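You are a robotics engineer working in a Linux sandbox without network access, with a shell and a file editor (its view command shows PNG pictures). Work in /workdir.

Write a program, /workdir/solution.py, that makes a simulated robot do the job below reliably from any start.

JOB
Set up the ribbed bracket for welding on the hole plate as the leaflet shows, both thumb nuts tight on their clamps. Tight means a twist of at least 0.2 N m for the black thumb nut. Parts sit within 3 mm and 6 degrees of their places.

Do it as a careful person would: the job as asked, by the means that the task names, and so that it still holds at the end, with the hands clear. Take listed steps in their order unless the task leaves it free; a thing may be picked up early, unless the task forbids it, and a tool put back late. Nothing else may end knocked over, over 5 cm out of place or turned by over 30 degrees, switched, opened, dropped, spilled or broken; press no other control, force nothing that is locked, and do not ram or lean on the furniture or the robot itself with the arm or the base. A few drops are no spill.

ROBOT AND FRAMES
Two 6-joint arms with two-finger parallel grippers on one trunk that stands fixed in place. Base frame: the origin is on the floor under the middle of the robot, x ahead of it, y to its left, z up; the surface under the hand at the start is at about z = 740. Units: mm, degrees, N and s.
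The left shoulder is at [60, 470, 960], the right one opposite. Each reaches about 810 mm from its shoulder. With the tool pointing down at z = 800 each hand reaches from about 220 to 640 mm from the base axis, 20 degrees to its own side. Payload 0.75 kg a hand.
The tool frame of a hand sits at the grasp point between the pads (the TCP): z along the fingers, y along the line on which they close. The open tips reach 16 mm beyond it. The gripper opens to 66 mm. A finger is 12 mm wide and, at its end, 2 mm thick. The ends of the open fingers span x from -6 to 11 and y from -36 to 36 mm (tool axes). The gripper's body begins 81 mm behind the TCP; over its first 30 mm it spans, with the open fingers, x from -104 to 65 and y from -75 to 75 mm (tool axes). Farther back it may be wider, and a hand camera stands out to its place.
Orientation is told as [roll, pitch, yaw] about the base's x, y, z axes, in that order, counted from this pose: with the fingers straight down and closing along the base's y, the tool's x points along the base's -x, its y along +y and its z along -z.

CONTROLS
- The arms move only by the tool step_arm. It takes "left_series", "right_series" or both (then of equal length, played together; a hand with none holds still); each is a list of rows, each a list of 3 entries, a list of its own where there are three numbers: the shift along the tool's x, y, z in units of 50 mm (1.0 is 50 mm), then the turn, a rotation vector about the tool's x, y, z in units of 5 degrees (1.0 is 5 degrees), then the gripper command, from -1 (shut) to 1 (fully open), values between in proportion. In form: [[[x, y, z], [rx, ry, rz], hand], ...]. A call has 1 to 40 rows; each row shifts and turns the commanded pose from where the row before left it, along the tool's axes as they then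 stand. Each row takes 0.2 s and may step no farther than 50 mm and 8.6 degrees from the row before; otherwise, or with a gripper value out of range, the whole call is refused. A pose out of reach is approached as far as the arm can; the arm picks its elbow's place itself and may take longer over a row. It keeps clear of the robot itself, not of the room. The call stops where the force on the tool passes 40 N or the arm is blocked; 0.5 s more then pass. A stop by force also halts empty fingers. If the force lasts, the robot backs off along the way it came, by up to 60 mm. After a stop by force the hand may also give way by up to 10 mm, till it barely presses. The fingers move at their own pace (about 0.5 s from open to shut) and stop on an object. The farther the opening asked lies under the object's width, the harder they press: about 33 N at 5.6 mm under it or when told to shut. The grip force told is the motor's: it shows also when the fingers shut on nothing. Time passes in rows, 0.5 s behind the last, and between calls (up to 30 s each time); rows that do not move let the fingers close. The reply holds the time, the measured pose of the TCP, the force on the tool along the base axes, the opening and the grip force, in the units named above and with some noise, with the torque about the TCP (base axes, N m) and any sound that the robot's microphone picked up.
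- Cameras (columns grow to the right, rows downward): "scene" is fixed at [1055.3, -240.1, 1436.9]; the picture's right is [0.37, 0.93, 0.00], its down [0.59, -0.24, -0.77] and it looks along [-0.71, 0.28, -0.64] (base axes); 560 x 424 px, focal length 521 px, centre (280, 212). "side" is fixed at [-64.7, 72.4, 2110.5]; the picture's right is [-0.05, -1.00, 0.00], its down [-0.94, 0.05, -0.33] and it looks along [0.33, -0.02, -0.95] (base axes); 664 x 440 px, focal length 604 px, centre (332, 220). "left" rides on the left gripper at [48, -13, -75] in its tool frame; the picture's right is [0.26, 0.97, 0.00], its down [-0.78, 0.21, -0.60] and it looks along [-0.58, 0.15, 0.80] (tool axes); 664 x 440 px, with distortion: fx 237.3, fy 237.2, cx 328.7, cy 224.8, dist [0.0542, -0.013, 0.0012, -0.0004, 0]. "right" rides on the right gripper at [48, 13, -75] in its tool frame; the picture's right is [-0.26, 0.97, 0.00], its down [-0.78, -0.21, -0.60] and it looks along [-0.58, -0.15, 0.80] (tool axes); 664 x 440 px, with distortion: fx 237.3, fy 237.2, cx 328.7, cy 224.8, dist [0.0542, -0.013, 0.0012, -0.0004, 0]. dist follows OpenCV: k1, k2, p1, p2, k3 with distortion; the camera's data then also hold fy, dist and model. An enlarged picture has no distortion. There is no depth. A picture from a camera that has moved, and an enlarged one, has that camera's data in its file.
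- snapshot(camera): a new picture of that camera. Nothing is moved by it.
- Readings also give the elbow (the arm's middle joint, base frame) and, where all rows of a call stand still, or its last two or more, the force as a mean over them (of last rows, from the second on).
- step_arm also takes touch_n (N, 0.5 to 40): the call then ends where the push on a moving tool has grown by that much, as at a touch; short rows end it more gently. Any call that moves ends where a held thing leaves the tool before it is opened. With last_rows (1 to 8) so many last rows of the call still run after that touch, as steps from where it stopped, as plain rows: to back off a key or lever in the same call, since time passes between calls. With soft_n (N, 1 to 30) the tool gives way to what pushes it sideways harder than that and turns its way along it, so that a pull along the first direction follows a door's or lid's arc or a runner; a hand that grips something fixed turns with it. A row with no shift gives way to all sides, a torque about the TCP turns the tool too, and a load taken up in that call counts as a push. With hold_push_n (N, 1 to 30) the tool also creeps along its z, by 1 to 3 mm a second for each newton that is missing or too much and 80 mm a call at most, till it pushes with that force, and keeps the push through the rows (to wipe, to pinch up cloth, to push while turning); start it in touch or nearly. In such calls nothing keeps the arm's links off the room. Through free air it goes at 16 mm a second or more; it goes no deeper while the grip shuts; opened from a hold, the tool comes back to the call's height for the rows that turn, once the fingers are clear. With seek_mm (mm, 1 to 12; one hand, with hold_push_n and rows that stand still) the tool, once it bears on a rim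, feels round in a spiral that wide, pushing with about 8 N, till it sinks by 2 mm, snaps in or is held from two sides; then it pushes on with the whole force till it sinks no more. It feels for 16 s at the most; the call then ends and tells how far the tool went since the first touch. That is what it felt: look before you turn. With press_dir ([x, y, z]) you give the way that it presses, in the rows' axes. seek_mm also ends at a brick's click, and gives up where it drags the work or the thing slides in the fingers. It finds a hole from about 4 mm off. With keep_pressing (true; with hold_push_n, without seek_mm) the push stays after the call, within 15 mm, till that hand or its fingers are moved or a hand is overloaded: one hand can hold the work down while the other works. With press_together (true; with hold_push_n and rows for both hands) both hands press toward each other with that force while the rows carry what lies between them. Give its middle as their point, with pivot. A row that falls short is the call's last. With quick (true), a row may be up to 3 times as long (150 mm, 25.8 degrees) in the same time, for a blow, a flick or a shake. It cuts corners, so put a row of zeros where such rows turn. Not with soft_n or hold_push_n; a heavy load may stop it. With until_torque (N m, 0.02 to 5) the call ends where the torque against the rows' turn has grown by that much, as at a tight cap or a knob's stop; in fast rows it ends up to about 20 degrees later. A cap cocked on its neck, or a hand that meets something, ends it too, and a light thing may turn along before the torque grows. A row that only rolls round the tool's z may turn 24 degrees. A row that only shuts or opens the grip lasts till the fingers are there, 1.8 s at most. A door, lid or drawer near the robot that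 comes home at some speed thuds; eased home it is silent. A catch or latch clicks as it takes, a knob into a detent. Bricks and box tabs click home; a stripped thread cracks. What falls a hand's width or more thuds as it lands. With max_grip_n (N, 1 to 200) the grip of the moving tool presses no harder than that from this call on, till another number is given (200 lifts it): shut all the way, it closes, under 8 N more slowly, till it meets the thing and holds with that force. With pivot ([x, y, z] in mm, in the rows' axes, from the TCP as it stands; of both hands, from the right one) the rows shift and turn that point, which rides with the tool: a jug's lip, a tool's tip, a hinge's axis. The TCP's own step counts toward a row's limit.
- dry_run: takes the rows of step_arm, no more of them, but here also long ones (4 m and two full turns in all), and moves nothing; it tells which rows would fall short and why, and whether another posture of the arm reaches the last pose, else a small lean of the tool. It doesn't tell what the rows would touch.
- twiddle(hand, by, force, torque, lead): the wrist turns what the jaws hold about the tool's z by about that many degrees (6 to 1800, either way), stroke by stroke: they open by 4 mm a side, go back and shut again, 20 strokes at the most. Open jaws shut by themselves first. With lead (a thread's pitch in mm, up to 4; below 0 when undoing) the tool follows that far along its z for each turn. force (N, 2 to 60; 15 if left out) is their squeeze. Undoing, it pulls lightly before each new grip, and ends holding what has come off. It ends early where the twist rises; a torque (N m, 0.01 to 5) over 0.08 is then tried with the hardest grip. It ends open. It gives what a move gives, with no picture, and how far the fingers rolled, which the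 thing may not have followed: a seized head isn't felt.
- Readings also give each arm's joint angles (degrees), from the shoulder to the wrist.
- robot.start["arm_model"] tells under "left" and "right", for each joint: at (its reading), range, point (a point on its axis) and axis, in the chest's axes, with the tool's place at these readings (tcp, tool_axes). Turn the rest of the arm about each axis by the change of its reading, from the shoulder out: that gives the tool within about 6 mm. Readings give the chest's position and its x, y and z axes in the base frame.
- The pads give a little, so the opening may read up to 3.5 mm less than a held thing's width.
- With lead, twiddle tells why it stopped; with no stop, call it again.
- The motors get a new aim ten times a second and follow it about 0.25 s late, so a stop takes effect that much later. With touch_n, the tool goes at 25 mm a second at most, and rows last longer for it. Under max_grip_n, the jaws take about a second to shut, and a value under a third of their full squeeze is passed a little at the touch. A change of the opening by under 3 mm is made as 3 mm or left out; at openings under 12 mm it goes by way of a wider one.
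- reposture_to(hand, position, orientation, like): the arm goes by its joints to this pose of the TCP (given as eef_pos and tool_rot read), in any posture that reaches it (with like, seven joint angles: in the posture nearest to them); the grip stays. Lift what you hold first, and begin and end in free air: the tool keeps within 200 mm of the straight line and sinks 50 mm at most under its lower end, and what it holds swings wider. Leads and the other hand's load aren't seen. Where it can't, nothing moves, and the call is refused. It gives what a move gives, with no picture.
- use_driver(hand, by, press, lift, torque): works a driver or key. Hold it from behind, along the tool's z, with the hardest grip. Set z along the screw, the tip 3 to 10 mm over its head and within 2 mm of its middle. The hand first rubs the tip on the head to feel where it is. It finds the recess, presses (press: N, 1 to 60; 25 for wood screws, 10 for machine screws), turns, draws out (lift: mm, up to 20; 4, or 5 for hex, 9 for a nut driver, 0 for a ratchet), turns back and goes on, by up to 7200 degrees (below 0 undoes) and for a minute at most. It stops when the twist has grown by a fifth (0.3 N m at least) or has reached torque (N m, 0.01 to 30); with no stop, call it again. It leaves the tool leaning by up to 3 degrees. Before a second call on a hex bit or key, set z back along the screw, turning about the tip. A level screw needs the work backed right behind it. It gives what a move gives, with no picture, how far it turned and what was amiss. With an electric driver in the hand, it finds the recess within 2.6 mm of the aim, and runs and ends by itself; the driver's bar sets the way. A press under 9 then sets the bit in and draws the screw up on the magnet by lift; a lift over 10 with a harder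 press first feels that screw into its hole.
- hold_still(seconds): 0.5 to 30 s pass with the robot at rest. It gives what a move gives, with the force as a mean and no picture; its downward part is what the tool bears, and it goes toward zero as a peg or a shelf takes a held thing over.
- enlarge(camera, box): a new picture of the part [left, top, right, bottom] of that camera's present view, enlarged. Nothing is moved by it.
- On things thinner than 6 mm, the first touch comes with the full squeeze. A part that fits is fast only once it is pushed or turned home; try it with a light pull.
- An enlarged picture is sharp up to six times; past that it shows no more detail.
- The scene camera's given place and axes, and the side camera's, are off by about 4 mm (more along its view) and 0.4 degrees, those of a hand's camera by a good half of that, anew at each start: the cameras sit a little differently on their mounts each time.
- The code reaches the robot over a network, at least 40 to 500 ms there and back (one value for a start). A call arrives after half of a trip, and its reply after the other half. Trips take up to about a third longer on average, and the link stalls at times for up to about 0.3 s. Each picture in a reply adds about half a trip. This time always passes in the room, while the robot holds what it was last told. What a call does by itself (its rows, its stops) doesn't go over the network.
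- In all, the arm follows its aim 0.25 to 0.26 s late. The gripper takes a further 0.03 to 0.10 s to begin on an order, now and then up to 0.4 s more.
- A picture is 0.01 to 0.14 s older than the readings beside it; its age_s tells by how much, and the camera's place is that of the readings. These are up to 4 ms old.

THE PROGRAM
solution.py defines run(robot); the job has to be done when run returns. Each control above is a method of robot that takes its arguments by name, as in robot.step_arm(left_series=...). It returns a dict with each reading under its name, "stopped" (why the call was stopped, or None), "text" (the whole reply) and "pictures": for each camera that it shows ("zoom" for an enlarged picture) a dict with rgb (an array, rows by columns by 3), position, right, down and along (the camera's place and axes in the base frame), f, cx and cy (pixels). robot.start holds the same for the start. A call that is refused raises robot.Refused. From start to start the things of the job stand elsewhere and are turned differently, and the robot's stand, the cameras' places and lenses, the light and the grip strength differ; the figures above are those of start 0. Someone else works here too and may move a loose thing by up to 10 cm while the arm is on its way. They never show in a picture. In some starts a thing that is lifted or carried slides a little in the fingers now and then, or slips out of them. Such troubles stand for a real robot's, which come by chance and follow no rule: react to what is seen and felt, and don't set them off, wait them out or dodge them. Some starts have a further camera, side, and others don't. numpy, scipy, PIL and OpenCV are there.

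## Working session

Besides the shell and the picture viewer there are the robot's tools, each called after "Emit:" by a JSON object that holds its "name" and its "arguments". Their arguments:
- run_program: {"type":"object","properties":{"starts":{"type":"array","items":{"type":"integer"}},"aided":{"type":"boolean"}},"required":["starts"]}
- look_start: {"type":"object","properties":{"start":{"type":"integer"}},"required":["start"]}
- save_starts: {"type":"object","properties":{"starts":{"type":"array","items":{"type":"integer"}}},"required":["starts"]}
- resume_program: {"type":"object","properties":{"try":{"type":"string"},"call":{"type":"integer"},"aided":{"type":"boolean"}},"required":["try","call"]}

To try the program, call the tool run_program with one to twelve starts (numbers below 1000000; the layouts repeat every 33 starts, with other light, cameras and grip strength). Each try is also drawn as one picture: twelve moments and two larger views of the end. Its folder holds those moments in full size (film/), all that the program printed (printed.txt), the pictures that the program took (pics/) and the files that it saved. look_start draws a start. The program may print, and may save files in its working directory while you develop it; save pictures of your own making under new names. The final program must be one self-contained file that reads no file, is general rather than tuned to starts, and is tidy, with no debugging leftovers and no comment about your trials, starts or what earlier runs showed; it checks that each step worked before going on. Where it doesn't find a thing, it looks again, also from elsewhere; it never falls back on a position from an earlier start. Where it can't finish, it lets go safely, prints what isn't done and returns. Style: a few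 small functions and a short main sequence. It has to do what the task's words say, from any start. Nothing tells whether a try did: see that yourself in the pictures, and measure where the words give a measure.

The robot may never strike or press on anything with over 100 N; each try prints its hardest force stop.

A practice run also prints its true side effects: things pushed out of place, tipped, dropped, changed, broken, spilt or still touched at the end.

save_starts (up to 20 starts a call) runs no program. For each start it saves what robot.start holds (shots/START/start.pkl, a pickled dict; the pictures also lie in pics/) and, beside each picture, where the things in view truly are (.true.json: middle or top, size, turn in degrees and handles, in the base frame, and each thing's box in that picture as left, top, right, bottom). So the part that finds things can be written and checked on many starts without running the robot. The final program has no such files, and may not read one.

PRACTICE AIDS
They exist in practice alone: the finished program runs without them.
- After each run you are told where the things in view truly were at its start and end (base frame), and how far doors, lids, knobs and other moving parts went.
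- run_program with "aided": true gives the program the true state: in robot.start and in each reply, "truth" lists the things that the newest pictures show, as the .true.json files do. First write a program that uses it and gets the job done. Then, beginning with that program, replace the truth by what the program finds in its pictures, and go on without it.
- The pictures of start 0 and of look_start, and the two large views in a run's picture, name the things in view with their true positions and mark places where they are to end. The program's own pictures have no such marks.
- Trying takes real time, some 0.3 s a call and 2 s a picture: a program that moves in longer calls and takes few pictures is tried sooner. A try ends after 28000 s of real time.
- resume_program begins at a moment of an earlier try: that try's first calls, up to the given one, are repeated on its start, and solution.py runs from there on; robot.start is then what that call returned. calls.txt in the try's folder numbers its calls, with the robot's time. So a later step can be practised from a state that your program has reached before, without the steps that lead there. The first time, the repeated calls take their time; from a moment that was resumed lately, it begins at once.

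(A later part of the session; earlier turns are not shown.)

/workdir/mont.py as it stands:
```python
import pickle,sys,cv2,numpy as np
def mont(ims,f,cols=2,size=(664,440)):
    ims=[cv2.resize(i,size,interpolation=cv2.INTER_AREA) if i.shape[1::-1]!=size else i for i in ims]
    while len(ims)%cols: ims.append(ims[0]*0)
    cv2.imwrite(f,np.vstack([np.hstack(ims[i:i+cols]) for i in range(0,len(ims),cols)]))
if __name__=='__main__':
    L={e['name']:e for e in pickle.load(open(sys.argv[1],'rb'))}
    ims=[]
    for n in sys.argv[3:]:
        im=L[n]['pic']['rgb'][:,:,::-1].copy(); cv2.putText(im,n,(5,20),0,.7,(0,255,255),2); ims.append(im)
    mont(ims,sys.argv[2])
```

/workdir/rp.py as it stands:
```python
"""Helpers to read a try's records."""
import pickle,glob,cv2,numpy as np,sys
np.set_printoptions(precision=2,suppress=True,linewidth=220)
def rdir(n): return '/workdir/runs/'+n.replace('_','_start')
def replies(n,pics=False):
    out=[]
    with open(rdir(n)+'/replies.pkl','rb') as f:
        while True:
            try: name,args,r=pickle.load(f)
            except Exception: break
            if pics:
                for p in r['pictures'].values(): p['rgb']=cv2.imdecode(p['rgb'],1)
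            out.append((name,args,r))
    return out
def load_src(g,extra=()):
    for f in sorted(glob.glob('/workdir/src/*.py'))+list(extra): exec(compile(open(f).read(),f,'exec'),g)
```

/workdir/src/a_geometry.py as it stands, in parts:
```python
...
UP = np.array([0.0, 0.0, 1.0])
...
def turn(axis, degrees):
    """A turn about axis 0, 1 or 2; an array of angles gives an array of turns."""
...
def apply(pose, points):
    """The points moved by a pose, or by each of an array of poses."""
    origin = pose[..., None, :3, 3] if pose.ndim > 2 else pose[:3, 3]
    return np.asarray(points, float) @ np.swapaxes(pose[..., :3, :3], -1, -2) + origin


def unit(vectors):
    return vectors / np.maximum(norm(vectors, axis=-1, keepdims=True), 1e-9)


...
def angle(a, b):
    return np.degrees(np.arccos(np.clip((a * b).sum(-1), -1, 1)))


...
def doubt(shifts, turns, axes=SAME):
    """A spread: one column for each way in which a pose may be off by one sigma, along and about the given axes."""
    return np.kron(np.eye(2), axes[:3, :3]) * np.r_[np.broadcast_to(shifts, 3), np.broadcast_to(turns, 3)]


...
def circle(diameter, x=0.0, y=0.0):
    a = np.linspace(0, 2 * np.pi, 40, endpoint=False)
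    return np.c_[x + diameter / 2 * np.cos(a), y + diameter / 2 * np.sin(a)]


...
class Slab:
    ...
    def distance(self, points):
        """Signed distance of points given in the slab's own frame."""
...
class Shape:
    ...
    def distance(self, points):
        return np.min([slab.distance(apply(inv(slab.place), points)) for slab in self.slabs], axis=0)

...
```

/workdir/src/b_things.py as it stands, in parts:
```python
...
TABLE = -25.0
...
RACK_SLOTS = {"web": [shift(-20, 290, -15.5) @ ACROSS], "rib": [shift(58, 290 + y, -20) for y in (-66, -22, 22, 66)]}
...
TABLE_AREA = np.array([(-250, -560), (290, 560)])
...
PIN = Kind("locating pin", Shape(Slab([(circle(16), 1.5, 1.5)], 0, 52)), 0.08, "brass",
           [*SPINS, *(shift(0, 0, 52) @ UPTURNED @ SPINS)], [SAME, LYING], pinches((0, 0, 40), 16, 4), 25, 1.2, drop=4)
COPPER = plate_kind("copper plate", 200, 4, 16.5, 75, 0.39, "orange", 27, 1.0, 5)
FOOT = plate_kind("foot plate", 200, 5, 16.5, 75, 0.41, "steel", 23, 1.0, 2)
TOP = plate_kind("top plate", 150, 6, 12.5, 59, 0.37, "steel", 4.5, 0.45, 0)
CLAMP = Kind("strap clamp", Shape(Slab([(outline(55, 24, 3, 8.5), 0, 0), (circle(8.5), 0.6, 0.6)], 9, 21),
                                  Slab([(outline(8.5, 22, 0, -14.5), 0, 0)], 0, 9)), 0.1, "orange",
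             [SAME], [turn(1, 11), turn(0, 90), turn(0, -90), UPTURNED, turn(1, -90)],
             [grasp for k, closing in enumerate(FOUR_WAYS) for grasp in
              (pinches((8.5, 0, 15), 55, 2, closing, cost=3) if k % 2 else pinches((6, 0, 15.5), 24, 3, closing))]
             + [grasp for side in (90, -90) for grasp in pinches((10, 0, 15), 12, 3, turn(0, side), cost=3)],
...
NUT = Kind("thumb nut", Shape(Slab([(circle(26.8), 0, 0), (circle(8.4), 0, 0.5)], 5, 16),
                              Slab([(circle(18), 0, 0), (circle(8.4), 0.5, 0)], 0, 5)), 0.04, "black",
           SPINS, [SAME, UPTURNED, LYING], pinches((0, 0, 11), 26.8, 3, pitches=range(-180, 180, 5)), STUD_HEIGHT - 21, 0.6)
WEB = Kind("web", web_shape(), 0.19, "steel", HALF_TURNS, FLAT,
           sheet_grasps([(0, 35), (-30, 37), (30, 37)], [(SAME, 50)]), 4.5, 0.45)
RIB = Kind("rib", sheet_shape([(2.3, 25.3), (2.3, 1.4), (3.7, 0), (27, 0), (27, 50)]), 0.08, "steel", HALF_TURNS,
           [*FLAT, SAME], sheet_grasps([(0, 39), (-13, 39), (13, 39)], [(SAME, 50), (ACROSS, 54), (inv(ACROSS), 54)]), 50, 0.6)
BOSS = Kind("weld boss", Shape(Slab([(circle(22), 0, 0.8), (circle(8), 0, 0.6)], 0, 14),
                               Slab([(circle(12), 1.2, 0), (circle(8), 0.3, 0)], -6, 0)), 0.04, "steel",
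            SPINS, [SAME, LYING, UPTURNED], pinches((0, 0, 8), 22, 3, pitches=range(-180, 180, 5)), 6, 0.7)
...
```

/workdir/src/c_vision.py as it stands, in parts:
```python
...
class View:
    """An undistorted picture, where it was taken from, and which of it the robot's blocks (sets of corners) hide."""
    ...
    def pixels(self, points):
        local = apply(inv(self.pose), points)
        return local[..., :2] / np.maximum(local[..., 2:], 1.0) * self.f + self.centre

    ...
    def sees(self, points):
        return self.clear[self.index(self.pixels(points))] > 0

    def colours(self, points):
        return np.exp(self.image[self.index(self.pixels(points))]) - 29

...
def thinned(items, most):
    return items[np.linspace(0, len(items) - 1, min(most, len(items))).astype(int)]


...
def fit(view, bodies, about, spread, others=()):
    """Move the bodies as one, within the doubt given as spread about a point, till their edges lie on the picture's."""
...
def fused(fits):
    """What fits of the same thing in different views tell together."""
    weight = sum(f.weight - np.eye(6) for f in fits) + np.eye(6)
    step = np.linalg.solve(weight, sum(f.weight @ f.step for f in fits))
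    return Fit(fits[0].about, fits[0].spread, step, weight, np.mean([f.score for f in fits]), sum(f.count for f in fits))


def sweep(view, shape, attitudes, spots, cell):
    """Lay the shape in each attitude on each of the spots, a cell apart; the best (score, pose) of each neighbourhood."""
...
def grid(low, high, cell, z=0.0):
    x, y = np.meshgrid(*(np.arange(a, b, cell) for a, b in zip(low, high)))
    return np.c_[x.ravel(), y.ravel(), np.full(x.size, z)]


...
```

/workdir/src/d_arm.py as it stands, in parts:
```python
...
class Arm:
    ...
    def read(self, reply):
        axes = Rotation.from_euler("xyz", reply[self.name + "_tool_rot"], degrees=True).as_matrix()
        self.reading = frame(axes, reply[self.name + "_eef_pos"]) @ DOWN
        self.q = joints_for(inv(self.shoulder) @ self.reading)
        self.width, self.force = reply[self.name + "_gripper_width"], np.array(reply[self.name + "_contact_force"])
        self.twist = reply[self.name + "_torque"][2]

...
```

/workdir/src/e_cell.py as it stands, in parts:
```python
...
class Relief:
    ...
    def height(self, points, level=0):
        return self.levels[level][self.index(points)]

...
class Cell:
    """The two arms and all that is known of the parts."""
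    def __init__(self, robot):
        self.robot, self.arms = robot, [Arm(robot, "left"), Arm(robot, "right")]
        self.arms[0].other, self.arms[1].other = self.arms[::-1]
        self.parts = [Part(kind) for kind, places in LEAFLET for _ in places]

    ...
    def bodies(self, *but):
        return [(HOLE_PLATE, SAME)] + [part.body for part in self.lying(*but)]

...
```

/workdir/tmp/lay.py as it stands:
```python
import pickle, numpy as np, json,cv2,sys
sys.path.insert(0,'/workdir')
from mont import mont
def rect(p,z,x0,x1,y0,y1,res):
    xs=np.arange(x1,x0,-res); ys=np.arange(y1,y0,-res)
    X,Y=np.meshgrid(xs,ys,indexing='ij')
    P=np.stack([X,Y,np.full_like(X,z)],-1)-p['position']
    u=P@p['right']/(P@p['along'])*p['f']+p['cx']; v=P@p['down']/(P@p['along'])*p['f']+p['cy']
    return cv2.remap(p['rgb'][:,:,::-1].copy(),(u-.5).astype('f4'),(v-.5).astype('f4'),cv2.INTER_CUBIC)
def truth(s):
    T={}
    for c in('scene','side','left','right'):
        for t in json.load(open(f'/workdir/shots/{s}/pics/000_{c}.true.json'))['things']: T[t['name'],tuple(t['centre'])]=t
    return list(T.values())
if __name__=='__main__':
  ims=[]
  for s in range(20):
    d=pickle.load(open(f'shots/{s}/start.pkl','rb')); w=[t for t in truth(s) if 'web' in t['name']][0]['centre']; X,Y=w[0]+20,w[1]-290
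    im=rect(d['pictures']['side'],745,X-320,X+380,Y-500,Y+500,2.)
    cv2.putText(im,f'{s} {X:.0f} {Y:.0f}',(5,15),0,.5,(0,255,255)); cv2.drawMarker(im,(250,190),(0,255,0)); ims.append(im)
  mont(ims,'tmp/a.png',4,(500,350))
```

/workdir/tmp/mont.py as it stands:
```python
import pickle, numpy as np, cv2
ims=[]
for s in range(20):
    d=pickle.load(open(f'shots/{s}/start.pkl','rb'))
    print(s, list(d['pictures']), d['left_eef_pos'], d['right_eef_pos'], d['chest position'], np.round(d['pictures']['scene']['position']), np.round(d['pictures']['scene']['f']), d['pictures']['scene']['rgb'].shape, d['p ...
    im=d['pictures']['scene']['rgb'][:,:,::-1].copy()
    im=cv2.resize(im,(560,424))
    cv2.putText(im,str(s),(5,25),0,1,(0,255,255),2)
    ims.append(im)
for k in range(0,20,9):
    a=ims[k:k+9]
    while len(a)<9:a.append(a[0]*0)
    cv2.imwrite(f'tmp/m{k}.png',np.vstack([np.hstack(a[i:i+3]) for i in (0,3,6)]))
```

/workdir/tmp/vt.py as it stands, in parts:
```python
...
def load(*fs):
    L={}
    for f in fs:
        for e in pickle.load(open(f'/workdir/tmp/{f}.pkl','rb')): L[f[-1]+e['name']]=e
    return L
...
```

```bash
cd /workdir; python3 - <<'E'
from rp import *
from mont import mont
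ims=[cv2.imread(f'runs/018_start{s}/ov/003.jpg') for s in(5,9,12)]
for v in pickle.load(open('runs/018_start10/survey.pkl','rb'))['views'][:9]:
    im=v['pic']['rgb'][:,:,::-1].copy(); im[v['clear']==0]//=2; ims.append(im)
mont(ims,'tmp/a.png',3,(560,371))
E
```

```text
(no output)
```

View /workdir/tmp/a.png

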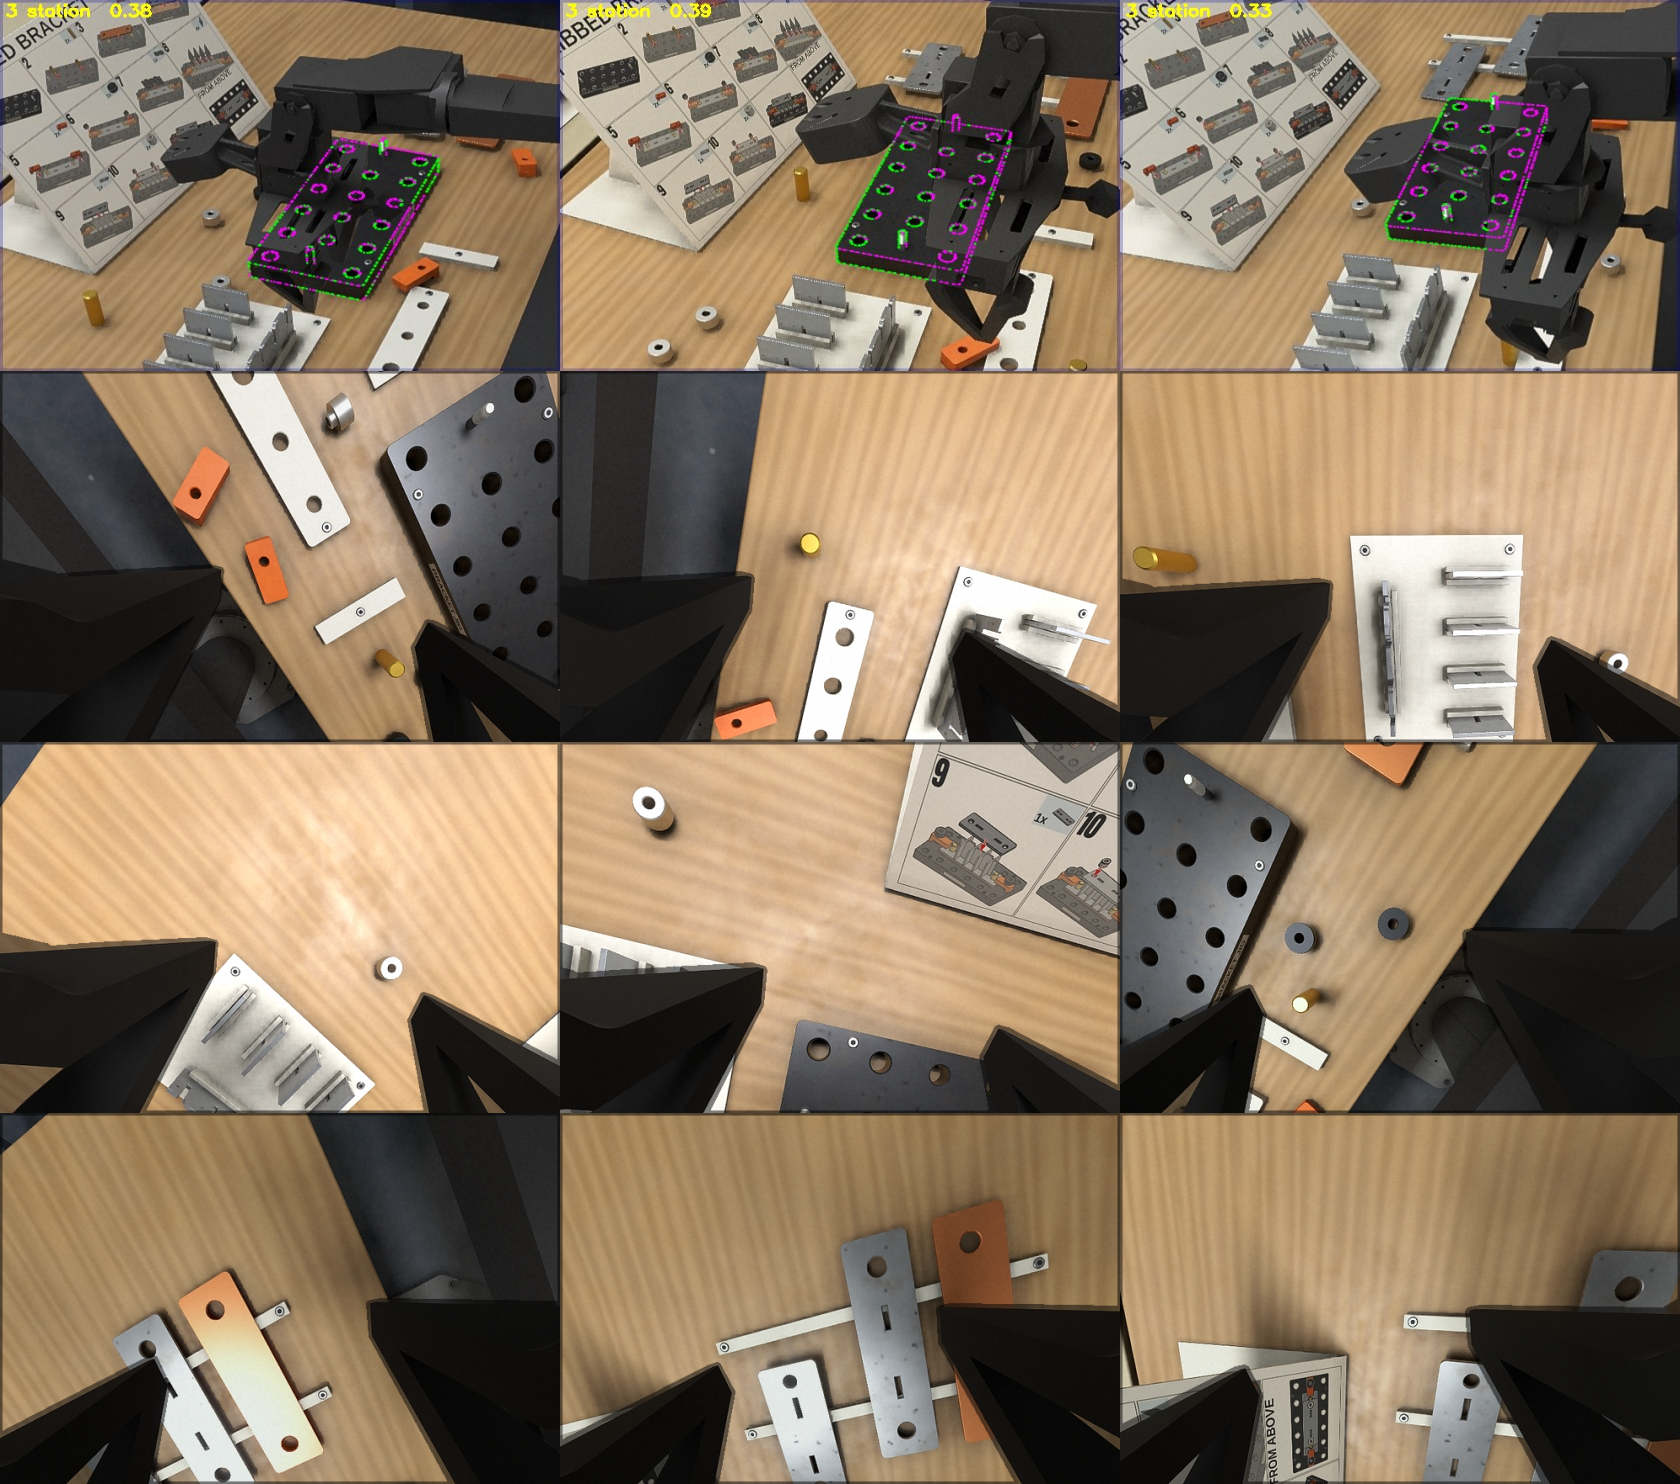

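```bash
cd /workdir; cat > tmp/sv.py <<'E'
import sys; sys.path.insert(0,'/workdir'); sys.path.insert(0,'/workdir/tmp')
from rp import *
from lay import truth
load_src(globals())
NAMES={'copper backing plate':COPPER,'bracket foot plate':FOOT,'bracket top plate':TOP,'bracket web':WEB,'bracket rib':RIB,'locating pin':PIN,'weld boss':BOSS,'strap clamp':CLAMP,'black thumb nut':NUT}
def things(s):
    T=truth(s); w=[t for t in T if 'web' in t['name']][0]['centre']; O=np.array([w[0]+20,w[1]-290,765])
    return O,[(NAMES[t['name']],np.array(t['centre'])-O,t['yaw'],t['tilt']) for t in T]
def views(run,s):
    out=[]
    for v in pickle.load(open(f'/workdir/runs/{run}_start{s}/survey.pkl','rb'))['views']:
        V=View(v['pic'],v['pose']); V.clear=v['clear']; out.append(V)
    return out
STARTS=[0,1,3,5,7,8,9,10,12,14]
E
python3 - <<'E'
exec(open('/workdir/tmp/sv.py').read())
C={}
for s in STARTS:
    O,T=things(s); V=views('018',s)
    g=grid((-240,-470),(240,490),10,TABLE+10)
    cover=np.sum([v.sees(g) for v in V],0)
    ch=lambda c: np.c_[np.log((c[:,0]+8)/(c[:,1]+8)),np.log((c[:,1]+8)/(c[:,2]+8)),c.mean(1)]
    out=[]
    for v in V:
        w=ch(v.colours(g[v.sees(g)])); wood=np.median(w,0); out.append(wood)
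        for kind,c,yaw,tilt in T:
            if kind in(WEB,RIB): continue
            p=c+np.array([(x,y,0) for x in(-5,0,5) for y in(-5,0,5)])+(0,0,4*(kind in(NUT,BOSS)))
            if v.sees(p).all(): m=np.median(ch(v.colours(p)),0); C.setdefault(kind.name,[]).append(np.r_[m,m[:2]-wood[:2],m[2]/wood[2]])
    print(s,'uncovered %.3f once %.2f'%((cover==0).mean(),(cover==1).mean()),g[cover==0][::max(1,(cover==0).sum()//4),:2].tolist(),'wood',np.min(out,0),np.max(out,0))
for k,v in C.items(): print(k,len(v),'\n',np.percentile(v,[0,5,50,95,100],axis=0).T.round(2).tolist())
E
```

```text
0 uncovered 0.007 once 0.24 [[-60.0, -200.0], [-40.0, -190.0], [60.0, -190.0], [80.0, -180.0], [-240.0, 330.0]] wood [  0.14   0.19 141.16] [  0.22   0.27 188.67]
1 uncovered 0.004 once 0.32 [[-40.0, -180.0], [10.0, 180.0], [20.0, 190.0], [40.0, 200.0]] wood [  0.15   0.21 117.43] [  0.2    0.27 164.66]
3 uncovered 0.008 once 0.25 [[-70.0, -200.0], [-30.0, -190.0], [-240.0, -160.0], [-40.0, 200.0], [-240.0, 330.0]] wood [  0.11   0.19 152.82] [  0.18   0.28 194.92]
5 uncovered 0.005 once 0.23 [[-60.0, -200.0], [-50.0, -190.0], [70.0, -190.0], [-20.0, -170.0], [-240.0, 330.0]] wood [  0.15   0.22 127.66] [  0.2   0.3 171.6]
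7 uncovered 0.004 once 0.26 [[-60.0, -200.0], [-50.0, -190.0], [-40.0, -180.0], [-20.0, -160.0]] wood [  0.1    0.13 114.91] [  0.19   0.31 143.99]
8 uncovered 0.009 once 0.35 [[90.0, -470.0], [10.0, -170.0], [-10.0, -130.0], [10.0, -110.0], [-240.0, 170.0]] wood [  0.13   0.21 131.03] [  0.17   0.25 173.87]
9 uncovered 0.010 once 0.26 [[-60.0, -200.0], [-30.0, -190.0], [10.0, -180.0], [-10.0, -160.0], [230.0, 480.0]] wood [  0.14   0.19 133.75] [  0.19   0.31 209.18]
10 uncovered 0.011 once 0.29 [[-240.0, -320.0], [20.0, -180.0], [70.0, -170.0], [60.0, 190.0], [-240.0, 330.0]] wood [  0.05   0.11 133.91] [  0.18   0.29 193.72]
12 uncovered 0.010 once 0.23 [[-60.0, -200.0], [30.0, -190.0], [80.0, -180.0], [-20.0, 190.0]] wood [  0.09   0.17 137.45] [  0.14   0.24 170.06]
14 uncovered 0.003 once 0.34 [[-10.0, -140.0], [-20.0, -120.0], [-10.0, -100.0], [70.0, 170.0]] wood [  0.18   0.25 138.14] [  0.21   0.32 169.03]
locating pin 33 
 [[0.08, 0.11, 0.31, 0.42, 0.43], [0.35, 0.54, 0.82, 1.17, 1.29], [74.94, 78.95, 99.16, 153.25, 187.75], [-0.08, -0.04, 0.15, 0.24, 0.27], [0.13, 0.3, 0.59, 0.92, 1.06], [0.45, 0.53, 0.64, 0.98, 1.02]]
strap clamp 28 
 [[0.38, 0.46, 0.58, 0.73, 0.73], [0.29, 0.36, 0.58, 0.77, 0.81], [117.14, 120.58, 142.9, 174.09, 181.08], [0.23, 0.31, 0.44, 0.54, 0.54], [0.08, 0.09, 0.33, 0.52, 0.58], [0.71, 0.78, 0.96, 1.19, 1.22]]
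thumb nut 27 
 [[-0.09, -0.06, -0.02, 0.01, 0.02], [-0.08, -0.08, -0.04, 0.01, 0.02], [48.13, 49.78, 71.84, 115.43, 122.08], [-0.21, -0.21, -0.19, -0.18, -0.17], [-0.32, -0.32, -0.28, -0.25, -0.24], [0.28, 0.31, 0.51, 0.76, 0.82]]
weld boss 32 
 [[-0.03, -0.02, 0.0, 0.07, 0.09], [-0.01, -0.0, 0.01, 0.08, 0.11], [142.22, 154.53, 224.5, 253.48, 253.93], [-0.19, -0.17, -0.15, -0.12, -0.12], [-0.25, -0.24, -0.21, -0.17, -0.16], [0.85, 1.06, 1.36, 1.65, 1.66]]
copper plate 12 
 [[-0.03, -0.03, 0.07, 0.46, 0.48], [0.08, 0.09, 0.22, 0.47, 0.5], [120.82, 122.94, 223.79, 241.47, 243.71], [-0.2, -0.19, -0.1, 0.29, 0.3], [-0.21, -0.2, -0.07, 0.22, 0.22], [0.73, 0.81, 1.49, 1.72, 1.73]]
top plate 24 
 [[-0.06, -0.05, -0.02, 0.0, 0.02], [-0.07, -0.05, -0.01, 0.01, 0.02], [113.1, 119.92, 222.58, 255.78, 255.87], [-0.2, -0.2, -0.19, -0.14, -0.06], [-0.3, -0.3, -0.26, -0.22, -0.11], [0.83, 0.86, 1.41, 1.79, 1.84]]
foot plate 17 
 [[-0.07, -0.06, -0.02, 0.0, 0.01], [-0.07, -0.06, -0.01, 0.01, 0.01], [104.17, 114.58, 202.47, 246.58, 251.29], [-0.22, -0.21, -0.2, -0.18, -0.18], [-0.32, -0.32, -0.28, -0.25, -0.22], [0.77, 0.8, 1.36, 1.71, 1.72]]
```

```bash
cd /workdir; cat > src/f_find.py <<'E'


# ---------------------------------------------------------------- finding the parts

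SURVEY_SPOTS = ((-170, 120), (-170, 370), (0, 400), (160, 370), (140, 120), (0, 190))


def has_tint(colours, tint):
    red, green, blue = np.moveaxis(np.log(colours + 8), -1, 0)
    warm, yellow = red - green, green - blue
    grey = warm + yellow < 0.2
    return {"brass": yellow - warm > 0.2, "orange": (warm > 0.3) | (green > 5.35) & (yellow > 0.06),
            "steel": grey & (green > 4.0), "black": grey & (green < 5.0)}[tint]


def resting_doubt(kind, pose, sideways=4.0):
    """How far a part that was seen to rest in a pose may be from it."""
    standing = len(kind.turns) > 2 and abs(pose[2, 2]) > 0.95
    return doubt((sideways, sideways, 1 + kind.shape.radius / 25), (0.5, 0.5, 0.01) if standing else (4, 4, 1.5 * sideways))


def guesses(view, kind, relief, area):
    """The most likely poses of a kind of part in a view."""
    cell = 3 if kind.shape.radius < 50 else 6
    spots = grid(*area, cell)
    spots[:, 2] = relief.height(spots, 1) if cell == 3 else TABLE + 6
    spots, found = spots[view.sees(spots)], []
    for rest in kind.rests:
        probes = spots[:, None] + apply(rest, kind.shape.middle) + np.c_[circle(12)[::8], np.zeros(5)]
        likely = spots[has_tint(view.colours(probes), kind.tint).sum(1) >= 3]
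        standing = len(kind.turns) > 2 and abs(rest[2, 2]) > 0.95
        yaws = [0] if standing else np.arange(0, 360, 15) if cell == 3 else np.arange(0, 180, 7.5)
        found += sweep(view, kind.shape, turn(2, yaws) @ rest, likely, cell)[:4]
    return sorted(found, key=lambda option: -option[0])[:6]


def judge(views, kind, pose, others):
    """Fit a part in all the views that show it; its pose, and how well its edges and its colour are confirmed."""
    middle, spread = apply(pose, kind.shape.middle), resting_doubt(kind, pose, 3)
    showing = [view for view in views if view.sees(apply(pose, kind.shape.corners)).mean() > 0.6]
    fits = [fit(view, [(kind.shape, pose)], middle, spread, others) for view in showing]
    if not any(f.count for f in fits):
        return 0, pose
    best = max(fits, key=lambda f: f.score * min(f.count, 100))
    pose, inside = best.motion @ pose, apply(best.motion @ pose, thinned(kind.shape.solid, 60))
    tint = np.mean([has_tint(view.colours(inside[view.sees(inside)]), kind.tint).mean() for view in showing])
    return np.average([f.score for f in fits], weights=[min(f.count, 100) for f in fits]) - 0.5 * max(0.6 - tint, 0), pose


def overlaps(kind, pose, bodies):
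    inside = apply(pose, thinned(kind.shape.solid, 200))
    return any((shape.distance(apply(inv(there), inside)) < 0).mean() > 0.15 for shape, there in bodies)


def identify(cell, kind, views, area=TABLE_AREA):
    """Give the lost parts of a kind the poses at which the views show such parts."""
    lost = [part for part in cell.parts if part.kind is kind and part.pose is None]
    relief, options = cell.relief(), [judge(views, kind, slot, cell.bodies()) for slot in RACK_SLOTS.get(kind.name, ())]
    if sum(score > 0.4 and not overlaps(kind, pose, cell.bodies()) for score, pose in options) < len(lost):
        tried = []
        for _, pose in sorted((g for view in views for g in guesses(view, kind, relief, area)), key=lambda option: -option[0]):
            same = any(norm(pose[:3, 3] - t[:3, 3]) < 5 and angle(pose[:3, 0] + pose[:3, 2], t[:3, 0] + t[:3, 2]) < 1 for t in tried)
            if len(tried) < 8 + 4 * len(lost) and not same and not overlaps(kind, pose, cell.bodies()):
                tried.append(pose)
                options.append(judge(views, kind, pose, cell.bodies()))
    for score, pose in sorted(options, key=lambda option: -option[0]):
        note("option", kind.name, score, apply(pose, kind.shape.middle), pose[:3, 2])  #D
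        if lost and score > 0.4 and not overlaps(kind, pose, cell.bodies()):
            lost.pop().pose = pose
E
cat > tmp/f1.py <<'E'
exec(open('/workdir/tmp/sv.py').read())
import time
run=sys.argv[1]
for s in map(int,sys.argv[2:]):
    O,T=things(s); V=views(run,s); d=pickle.load(open(f'/workdir/runs/{run}_start{s}/survey.pkl','rb'))
    class R: start=pickle.load(open(f'/workdir/shots/{s}/start.pkl','rb'))
    cell=Cell(R); cell.arms[0].base=d['bases'][0]
    print('start',s)
    for kind in (WEB,RIB,FOOT,TOP,COPPER,CLAMP,PIN,NUT,BOSS):
        opts=[]
        def note(w,*a): opts.append(a)
        t=time.process_time(); identify(cell,kind,V); t=time.process_time()-t
        tr=np.array([c for k,c,_,_ in T if k is kind]); out=[]
        for p in cell.parts:
            if p.kind is kind:
                if p.pose is None: out.append('LOST'); continue
                c=apply(p.pose,(kind.shape.corners.min(0)+kind.shape.corners.max(0))/2); e=c-tr[norm(tr-c,axis=1).argmin()]
                sc=[o[1] for o in opts if norm(o[2]-p.middle)<.01][0]
                out.append(f"{sc:.2f} {e.round(1)} t{angle(p.pose[:3,2],UP):.0f}")
        false=[o[1] for o in opts if norm(tr-o[2],axis=1).min()>15]
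        print(f'  {kind.name[:8]:8} {t:.1f}s',' | '.join(out),'false %.2f'%max(false+[0]))
E
(python3 tmp/f1.py 018 0 1 3 > tmp/o1.txt & python3 tmp/f1.py 018 10 5 9 > tmp/o2.txt; wait); cat tmp/o1.txt tmp/o2.txt
```

```text
start 0
  web      0.3s 0.60 [-0.6 -1.3 -0.8] t2 false 0.00
  rib      1.1s 0.66 [-0.8 -1.6 -1.5] t1 | 0.67 [-0.6 -3.   1.4] t6 | 0.68 [-0.  -2.7 -1. ] t2 | 0.73 [-3.2 -1.2  1.5] t4 false 0.00
  foot pla 4.8s 0.73 [-0.9  0.9  0.8] t0 false 0.41
  top plat 5.5s 0.67 [-1.   0.3 -0.7] t2 false 0.40
  copper p 3.0s 0.70 [-0.8  0.1  0.2] t1 false 0.32
  strap cl 16.1s 0.70 [ 1.8  1.3 -2.6] t7 | 0.75 [-0.6 -1.8 -0.6] t12 false 0.61
  locating 1.3s 0.68 [-0.4 -2.1 -0.5] t0 | 0.79 [-0.6 -1.9  0.6] t0 false 0.32
  thumb nu 8.0s 0.66 [-0.5 -1.7  1.2] t0 | 0.69 [0.1 0.6 1.1] t0 false 0.55
  weld bos 13.8s 0.51 [-1.  -0.4 -0.3] t0 | 0.56 [-0.9 -2.2 -0.4] t0 false 0.49
start 1
  web      0.4s 0.70 [-0.7 -0.7 -1.2] t0 false 0.00
  rib      16.2s 0.63 [  12.  -575.2    4.6] t10 | 0.69 [-151.1 -574.     5.7] t3 | 0.72 [-0.2 -2.1  0.3] t3 | 0.78 [ 3.8 -0.3 -0.7] t0 false 0.69
  foot pla 5.0s 0.73 [0.5 0.3 0.5] t1 false 0.46
  top plat 4.8s 0.69 [0.4 0.6 0.8] t1 false 0.45
  copper p 2.0s 0.70 [0.7 1.4 0.9] t1 false 0.29
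  strap cl 8.0s 0.71 [ 0.4 -1.3 -0.5] t10 | 0.73 [1.3 2.5 1.4] t12 false 0.55
  locating 2.3s 0.68 [ 2.1 -1.9 -1. ] t0 | 0.79 [ 0.1 -0.  -0.7] t0 false 0.36
  thumb nu 9.2s 0.66 [-0.2  0.6  2.3] t0 | 0.73 [ 0.9 -1.3  0.1] t0 false 0.45
  weld bos 13.3s 0.49 [  90.7 -714.7   10. ] t92 | 0.55 [-1.  -0.2 -0.6] t0 false 0.49
start 3
  web      0.4s 0.53 [ 0.7 -1.  -1.5] t2 false 0.00
  rib      0.7s 0.62 [ 0.3 -1.9  0.2] t4 | 0.64 [ 0.4 -1.1 -1.5] t1 | 0.65 [ 1.  -3.3 -0.6] t6 | 0.71 [-3.8 -0.7 -0.2] t2 false 0.00
  foot pla 4.2s 0.48 [256.2 117.3  -7.3] t5 false 0.48
  top plat 4.7s 0.65 [-3.1  0.8 -3.3] t6 false 0.56
  copper p 2.5s 0.68 [-1.2  1.4 -1.5] t1 false 0.16
  strap cl 18.4s 0.67 [ 0.7 -0.7  1.2] t12 | 0.70 [-0.5  1.  -0.6] t11 false 0.41
  locating 2.3s 0.66 [ 0.3 -0.7 -1.2] t0 | 0.71 [-0.5 -1.7 -0.1] t0 false 0.38
  thumb nu 7.2s 0.57 [-0.9  0.3  1. ] t0 | 0.63 [-1.4 -0.3  0.6] t0 false 0.52
  weld bos 12.5s 0.51 [ 134.7 -326.5   10.5] t90 | 0.52 [ 0.9 -0.8 -0.5] t0 false 0.51
start 10
  web      0.3s 0.67 [ 0.9 -0.4 -4.7] t2 false 0.00
  rib      0.9s 0.68 [-0.9 -1.1 -1.2] t2 | 0.72 [-0.8 -3.3 -0.6] t4 | 0.72 [ 1.  -1.5 -1.5] t1 | 0.72 [ 1.4 -3.2  0.6] t5 false 0.00
  foot pla 4.1s 0.78 [-0.5  0.6 -0.7] t1 false 0.48
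  top plat 3.3s 0.44 [140.6 217.4  -7.4] t6 false 0.44
  copper p 2.1s 0.76 [ 0.5  0.7 -1.6] t1 false 0.25
  strap cl 11.7s 0.67 [ 0.4 -1.2 -0.4] t13 | 0.83 [1.1 0.8 2.9] t8 false 0.58
  locating 2.0s 0.77 [ 1.5  0.6 -0.2] t0 | 0.78 [ 1.8 -0.9 -0.5] t0 false 0.31
  thumb nu 8.5s 0.60 [0.2 0.2 1.3] t0 | 0.69 [1.2 0.1 2.3] t0 false 0.56
  weld bos 13.9s 0.55 [  20.3 -545.9    9.7] t93 | 0.68 [ 0.5 -1.5  0. ] t0 false 0.55
start 5
  web      0.3s 0.65 [ 1.1 -1.4  0.6] t2 false 0.00
  rib      0.9s 0.68 [ 1.1 -2.8  2.4] t6 | 0.68 [-1.   1.9 -0.8] t6 | 0.71 [ 1.2  5.3 -0.1] t6 | 0.81 [-2.7 -1.4 -0.7] t1 false 0.00
  foot pla 4.8s 0.68 [ 0.2  1.1 -0. ] t1 false 0.47
  top plat 4.7s 0.68 [-0.5  0.5 -1.1] t2 false 0.47
  copper p 2.6s 0.73 [ 0.7  1.  -0.6] t1 false 0.18
  strap cl 12.7s 0.73 [ 4.7 -3.  -6.5] t7 | 0.74 [-0.1  0.3  0.1] t11 false 0.58
  locating 2.7s 0.77 [ 2.8 -2.3 -1.5] t0 | 0.81 [-0.3 -1.  -0.8] t0 false 0.37
  thumb nu 9.1s 0.67 [-0.5  0.3  1.5] t0 | 0.70 [ 0.1 -0.4  0.1] t0 false 0.55
  weld bos 12.3s 0.56 [-126.8 -418.5   11. ] t92 | 0.62 [-0.6  0.7  0.2] t0 false 0.56
start 9
  web      0.3s 0.57 [-1.1  0.4 -1.1] t3 false 0.00
  rib      0.7s 0.61 [-3.2  0.4  0.3] t6 | 0.68 [-1.1 -0.8 -0.9] t3 | 0.68 [2.  1.5 1. ] t6 | 0.75 [-3.2  0.5  1.1] t3 false 0.00
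  foot pla 5.5s 0.70 [ 0.  -0.5  0.2] t1 false 0.48
  top plat 4.6s 0.69 [-0.9 -0.2 -1.3] t2 false 0.42
  copper p 2.3s 0.47 [ 4.4 61.3 -2.9] t4 false 0.47
  strap cl 22.1s 0.68 [ 0.1  0.7 -0.2] t12 | 0.68 [-1.8 -0.5 -1.7] t2 false 0.56
  locating 1.6s 0.71 [-0.5  1.2  0.3] t0 | 0.78 [-1.5 -1.4 -0.6] t0 false 0.23
  thumb nu 7.7s 0.68 [-0.5 -1.9 -0.1] t0 | 0.70 [0.1 1.  2.2] t0 false 0.56
  weld bos 12.8s 0.58 [-2.  -0.4 -0.8] t0 | 0.59 [-1.6 -0.2 -0.7] t0 false 0.48
```

```bash
cd /workdir; cat > src/f_find.py <<'E'


# ---------------------------------------------------------------- finding the parts

SURVEY_SPOTS = ((-170, 100), (-170, 340), (-20, 250), (30, 400), (170, 320), (140, 100))


def has_tint(colours, tint):
    red, green, blue = np.moveaxis(np.log(colours + 8), -1, 0)
    warm, yellow = red - green, green - blue
    grey = warm + yellow < 0.2
    return {"brass": yellow - warm > 0.2, "orange": (warm > 0.3) | (green > 5.35) & (yellow > 0.06),
            "steel": grey & (green > 4.0), "black": grey & (green < 5.0)}[tint]


def spins_freely(kind, pose):
    return len(kind.turns) > 2 and abs(pose[2, 2]) > 0.95


def resting_doubt(kind, pose, sideways):
    """How far a part that was seen to rest in a pose may be from it."""
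    upright = spins_freely(kind, pose) or kind.name in RACK_SLOTS and pose[2, 2] > 0.95
    turns = (0.6, 0.6, 0.01 if spins_freely(kind, pose) else 1.5) if upright else (4, 4, 1.5 * sideways)
    return doubt((sideways, sideways, 1.5 if upright else 1 + kind.shape.radius / 25), turns)


def guesses(view, kind, relief, area, apart):
    """The most likely poses of a kind of part in a view; with apart, only where it stands out by its colour."""
    small = kind.shape.radius < 50
    spots = grid(*area, 3 if small else 6)
    heights = relief.height(spots, 1)
    spots[:, 2] = heights if small else np.maximum(heights - 4, TABLE + 6)
    spots, found = spots[view.sees(spots) & ((heights < TABLE + 12) | (not apart))], []

    def tinted(centres, diameter):
        return has_tint(view.colours(centres[:, None] + np.c_[circle(diameter)[::5], np.zeros(8)]), kind.tint).sum(1)
    for rest in kind.rests:
        middle = apply(rest, kind.shape.middle)
        likely = spots[tinted(spots + middle, 12 if small else 40) >= 5]
        if apart:
            likely = likely[tinted(likely + middle, 2 * kind.shape.radius + 10 if small else 110) <= (3 if small else 6)]
        yaws = [0] if spins_freely(kind, rest) else np.arange(0, 360, 15) if small else np.arange(0, 180, 7.5)
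        found += [(score, pose, view) for score, pose in sweep(view, kind.shape, turn(2, yaws) @ rest, likely, 3 if small else 6)[:4]]
    return found


def stands_out(view, kind, pose):
    """From 0 to 1: how well the part's colour fills its outline, and ends there."""
    inside, middle = apply(pose, thinned(kind.shape.solid, 80)), apply(pose, kind.shape.middle)
    rim = apply(pose, kind.shape.corners)
    rim = rim[cv2.convexHull(view.pixels(rim).astype(np.float32), returnPoints=False)[:, 0]]
    outward = unit(np.cross(np.cross(middle - view.pose[:3, 3], rim - middle), middle - view.pose[:3, 3]))
    filled, spilled = (has_tint(view.colours(p[view.sees(p)]), kind.tint).sum() / max(view.sees(p).sum(), 1) for p in (inside, rim + 4 * outward))
    return min(filled / 0.8, 1) * (1 - 0.6 * spilled)


def judge(views, kind, pose, others):
    """How well the views that show a part confirm it in a pose, and that pose as they see it."""
    middle, body = apply(pose, kind.shape.middle), [(kind.shape, pose)]
    showing = [view for view in views if view.sees(apply(pose, thinned(kind.shape.solid, 80))).mean() > 0.55]
    fits = [fit(view, body, middle, doubt(2, 0.3), others) for view in showing]
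    weights = [min(f.count, 150) for f in fits]
    if sum(weights) < 25:
        return 0, pose
    scores = [f.score * (0.4 + 0.6 * stands_out(view, kind, f.motion @ pose)) for f, view in zip(fits, showing)]
    return np.average(scores, weights=weights), fused(fits).motion @ pose


def overlaps(kind, pose, bodies):
    inside = apply(pose, thinned(kind.shape.solid, 200))
    return any((shape.distance(apply(inv(there), inside)) < 0).mean() > 0.15 for shape, there in bodies)


def identify(cell, kind, views, area, apart):
    """Give the lost parts of a kind the poses at which the views show such parts."""
    lost = [part for part in cell.parts if part.kind is kind and part.pose is None]
    if not lost:
        return
    poses, known = RACK_SLOTS.get(kind.name, []), cell.bodies() + cell.phantoms.get(kind, [])
    if not (poses and apart):
        relief = cell.relief()
        ranked = sorted((guess for view in views for guess in guesses(view, kind, relief, area, apart)), key=lambda guess: -guess[0])
        ranked = [guess for guess in ranked if not overlaps(kind, guess[1], known)][:10 + 6 * len(lost)]
        fits = [(fit(view, [(kind.shape, pose)], apply(pose, kind.shape.middle), resting_doubt(kind, pose, 3.5)), pose) for _, pose, view in ranked]
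        poses = poses + [f.motion @ pose for f, pose in sorted(fits, key=lambda pair: -pair[0].score)[:4 + 4 * len(lost)] if f.score > 0.35]
    for score, pose in sorted((judge(views, kind, pose, cell.bodies()) for pose in poses), key=lambda option: -option[0]):
        note("option", kind.name, score, apply(pose, kind.shape.middle), pose[:3, 2])  #D
        least = 0.25 if kind.name in RACK_SLOTS and pose[2, 2] > 0.95 else 0.42 if apart else 0.3
        if lost and score > least and not overlaps(kind, pose, cell.bodies() + cell.phantoms.get(kind, [])):
            lost.pop().pose = pose
E
sed -i 's/        self.parts = \[Part(kind) for kind, places in LEAFLET for _ in places\]/&\n        self.phantoms = {}/' src/e_cell.py
sed -i 's/\[\*FLAT, SAME\], sheet_grasps/FLAT, sheet_grasps/' src/b_things.py
python3 - <<'E'
s=open('/workdir/tmp/f1.py').read()
s=s.replace("identify(cell,kind,V);","identify(cell,kind,V,TABLE_AREA,True); st=any(p.kind is kind and p.pose is None for p in cell.parts); identify(cell,kind,V,TABLE_AREA,False);").replace("{t:.1f}s'","{t:.1f}s'+'*'*st")
open('/workdir/tmp/f1.py','w').write(s)
E
(python3 tmp/f1.py 018 0 1 3 7 > tmp/o1.txt & python3 tmp/f1.py 018 10 5 9 8 > tmp/o2.txt; wait); cat tmp/o1.txt tmp/o2.txt
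```

```text
start 0
  web      0.2s 0.33 [-0.4 -1.2 -0.4] t1 false 0.00
  rib      0.9s 0.36 [-1.4 -1.2  0.1] t0 | 0.39 [-2.3  0.7  6.8] t1 | 0.42 [-1.1 -1.1  2. ] t1 | 0.53 [-1.2 -1.2 -0.4] t1 false 0.00
  foot pla 5.3s 0.62 [-0.8  1.   1.6] t0 false 0.31
  top plat 5.4s 0.68 [-0.8  0.6  1.1] t0 false 0.13
  copper p 3.2s 0.75 [-0.8  0.2  0.4] t0 false 0.30
  strap cl 12.6s 0.59 [-1.2 -0.6  3.6] t12 | 0.75 [-0.6 -2.5  1.7] t12 false 0.42
  locating 1.5s 0.60 [-0.3 -0.3  3.1] t1 | 0.79 [ 0.2 -1.7  5. ] t0 false 0.28
  thumb nu 4.8s 0.66 [-0.7 -1.8  1.6] t0 | 0.69 [-0.1  0.6  2.1] t0 false 0.40
  weld bos 6.4s 0.48 [-1.1 -0.7  0. ] t0 | 0.53 [-1.1 -1.7  0.2] t0 false 0.44
start 1
  web      0.3s 0.41 [-0.4 -0.1  1.6] t0 false 0.00
  rib      0.7s 0.44 [-0.5 -0.4 -0.1] t0 | 0.46 [-0.  -0.5  0.7] t1 | 0.51 [ 0.2 -1.1 -2.1] t1 | 0.56 [ 1.  -0.6  1.3] t0 false 0.00
  foot pla 6.3s 0.65 [0.6 0.4 2.5] t1 false 0.40
  top plat 4.9s 0.69 [-0.7  0.3  1.9] t0 false 0.32
  copper p 3.3s 0.80 [0.7 1.4 1. ] t2 false 0.21
  strap cl 6.9s 0.67 [0.6 2.3 1.8] t12 | 0.71 [ 0.4 -1.3 -0.6] t10 false 0.00
  locating 2.4s 0.68 [ 0.7 -0.2  2.3] t1 | 0.80 [ 0.  0. -1.] t0 false 0.30
  thumb nu 6.1s 0.68 [-0.3  0.8  4.2] t0 | 0.70 [-0.1 -0.4  1.2] t0 false 0.53
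  weld bos 6.9s 0.42 [-76.4 -35.8  10.8] t94 | 0.50 [-0.8 -0.4 -2.4] t0 false 0.42
start 3
  web      0.2s 0.32 [ 0.6 -0.8 -0.8] t1 false 0.00
  rib      0.8s 0.35 [-0.3 -1.   4.9] t1 | 0.40 [-0.6 -0.6  3.3] t2 | 0.45 [-0.  -1.  -0.1] t0 | 0.46 [-1.2 -0.6  1.4] t1 false 0.00
  foot pla 10.9s* 0.36 [237.6 314.  -10.4] t5 false 0.36
  top plat 5.7s 0.60 [-2.   0.2  1.7] t7 false 0.17
  copper p 3.6s 0.74 [-1.2  1.4 -1.4] t1 false 0.40
  strap cl 35.6s* 0.38 [  81.9 -189.7    7.7] t92 | 0.70 [-0.4  1.  -0.7] t11 false 0.39
  locating 3.2s 0.67 [ 0.4 -1.3 -0.1] t0 | 0.70 [-0.4 -1.7  0.4] t0 false 0.29
  thumb nu 5.4s 0.53 [-0.6  0.4  0.8] t0 | 0.62 [-0.5  0.   0.2] t0 false 0.36
  weld bos 5.8s 0.51 [0.1 1.  2. ] t0 | 0.51 [ 0.4 -0.4 -0.3] t0 false 0.49
start 7
  web      0.1s 0.32 [ 1.  -0.1 -0.3] t1 false 0.00
  rib      0.9s 0.33 [ 0.  -0.3  0.1] t0 | 0.35 [-0.6  0.6  4.3] t1 | 0.38 [-0.2 -0.2  0.5] t0 | 0.47 [-0.3  0.   1.9] t1 false 0.00
  foot pla 4.8s 0.79 [0.7 1.4 0.5] t1 false 0.28
  top plat 4.1s 0.72 [0.5 1.3 1.2] t1 false 0.00
  copper p 2.2s 0.73 [ 0.   1.6 -0.6] t1 false 0.47
  strap cl 6.2s 0.65 [ 0.7  1.4 -3.8] t14 | 0.67 [ 0.3  3.2 -4.8] t12 false 0.46
  locating 1.2s 0.57 [ 0.6 -0.3 -0.2] t0 | 0.59 [ 0.1 -0.1 -0.2] t0 false 0.26
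  thumb nu 4.4s 0.71 [1.  0.7 4.8] t0 | 0.72 [-0.  -0.2  2.7] t0 false 0.45
  weld bos 5.8s 0.44 [-185.1 -592.1    9.6] t91 | 0.48 [ 1.9 -0.4 -1.9] t0 false 0.44
start 10
  web      0.2s 0.43 [ 1.  -1.2  0.2] t1 false 0.00
  rib      0.8s 0.40 [ 0.7 -1.5  0.7] t0 | 0.47 [ 0.4 -1.3 -0.1] t1 | 0.48 [-1.1 -0.9  2.9] t1 | 0.50 [ 0.6 -1.5  1.7] t0 false 0.00
  foot pla 5.4s 0.72 [-0.3  0.7  1.3] t0 false 0.48
  top plat 4.9s 0.72 [-0.5  0.3  0.3] t7 false 0.37
  copper p 3.2s 0.71 [ 0.5  0.7 -1.5] t1 false 0.35
  strap cl 8.0s 0.66 [ 0.7 -0.3  1.5] t10 | 0.85 [1.2 0.8 3.7] t8 false 0.29
  locating 2.2s 0.73 [ 1.3  0.7 -0.1] t0 | 0.78 [ 1.8 -1.6  1.2] t0 false 0.27
  thumb nu 11.6s* 0.59 [ 93.2 358.9  68.5] t88 | 0.74 [1.2 0.2 4.8] t0 false 0.59
  weld bos 5.5s 0.45 [ -55.8 -546.1    6.9] t93 | 0.61 [-0.5 -1.4  0.5] t0 false 0.45
start 5
  web      0.1s 0.38 [ 1.1 -1.6  0.1] t1 false 0.00
  rib      1.0s 0.37 [ 0.2 -1.8  2.1] t1 | 0.38 [ 0.2 -1.3  0.9] t0 | 0.43 [ 0.1 -1.2  3.2] t0 | 0.52 [-0.  -1.4  2. ] t1 false 0.00
  foot pla 6.1s 0.68 [0.3 1.3 1.2] t1 false 0.20
  top plat 5.1s 0.68 [-0.2  0.5  0.1] t0 false 0.42
  copper p 3.2s 0.73 [0.5 0.9 0.1] t0 false 0.52
  strap cl 10.6s 0.65 [ 4.8 -3.  -8. ] t5 | 0.75 [-0.1  0.2 -0.3] t11 false 0.23
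  locating 2.8s 0.77 [ 0.1 -1.3  2.1] t1 | 0.80 [ 0.4 -1.6  1.2] t0 false 0.35
  thumb nu 5.9s 0.68 [-0.4  0.2  1.1] t0 | 0.70 [-0.2  0.3  1.7] t0 false 0.50
  weld bos 6.4s 0.53 [ 0.4 -1.   1.4] t0 | 0.57 [-0.7  0.2  0.9] t0 false 0.49
start 9
  web      0.1s 0.35 [-1.1  0.3 -0.9] t1 false 0.00
  rib      1.0s 0.36 [-1.3  0.3 -0.8] t0 | 0.38 [-2.5  1.3  3.1] t1 | 0.42 [-2.3  0.3 -0.9] t0 | 0.46 [-1.4  0.5  1.4] t1 false 0.00
  foot pla 5.7s 0.69 [0.1 0.1 1.4] t1 false 0.45
  top plat 5.8s 0.69 [-0.2 -0.5  1.2] t0 false 0.37
  copper p 4.0s 0.83 [0.8 1.1 0.4] t1 false 0.52
  strap cl 13.1s 0.69 [-0.1  1.  -0.2] t13 | 0.70 [-1.2 -0.3  1.5] t2 false 0.43
  locating 1.7s 0.77 [ 0.2  0.8 -0.3] t1 | 0.78 [-0.8 -1.2 -0.1] t0 false 0.31
  thumb nu 5.0s 0.69 [-0.4  0.2  4.4] t0 | 0.74 [-0.1  1.2  4.7] t0 false 0.61
  weld bos 7.4s 0.56 [-0.6  0.4 -1.9] t0 | 0.56 [-2.4  0.2 -0.3] t0 false 0.44
start 8
  web      0.3s 0.40 [ 1.1 -0.2  1.2] t1 false 0.00
  rib      0.6s 0.41 [ 0.7 -0.6 -0.6] t0 | 0.44 [0.5 0.  9.4] t1 | 0.45 [ 0.3 -2.  -0.7] t0 | 0.50 [ 0.7 -0.6  1.8] t0 false 0.00
  foot pla 5.7s 0.76 [0.6 0.2 2.2] t0 false 0.44
  top plat 4.8s 0.71 [0.4 0.5 0.8] t0 false 0.46
  copper p 4.3s 0.72 [0.6 0.8 1.2] t1 false 0.36
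  strap cl 9.5s 0.67 [0.9 0.3 0.1] t11 | 0.71 [ 0.1 -0.8  0.6] t12 false 0.47
  locating 2.4s 0.66 [ 0.5 -0.3  1.4] t1 | 0.72 [ 0.2 -0.8  1.8] t0 false 0.33
  thumb nu 4.4s 0.66 [168.1 146.9  11. ] t90 | 0.71 [ 0.7 -0.2  3.8] t0 false 0.66
  weld bos 5.9s 0.49 [-156.8  -45.4   11.4] t95 | 0.57 [ 0.7 -0.7  1. ] t0 false 0.49
```

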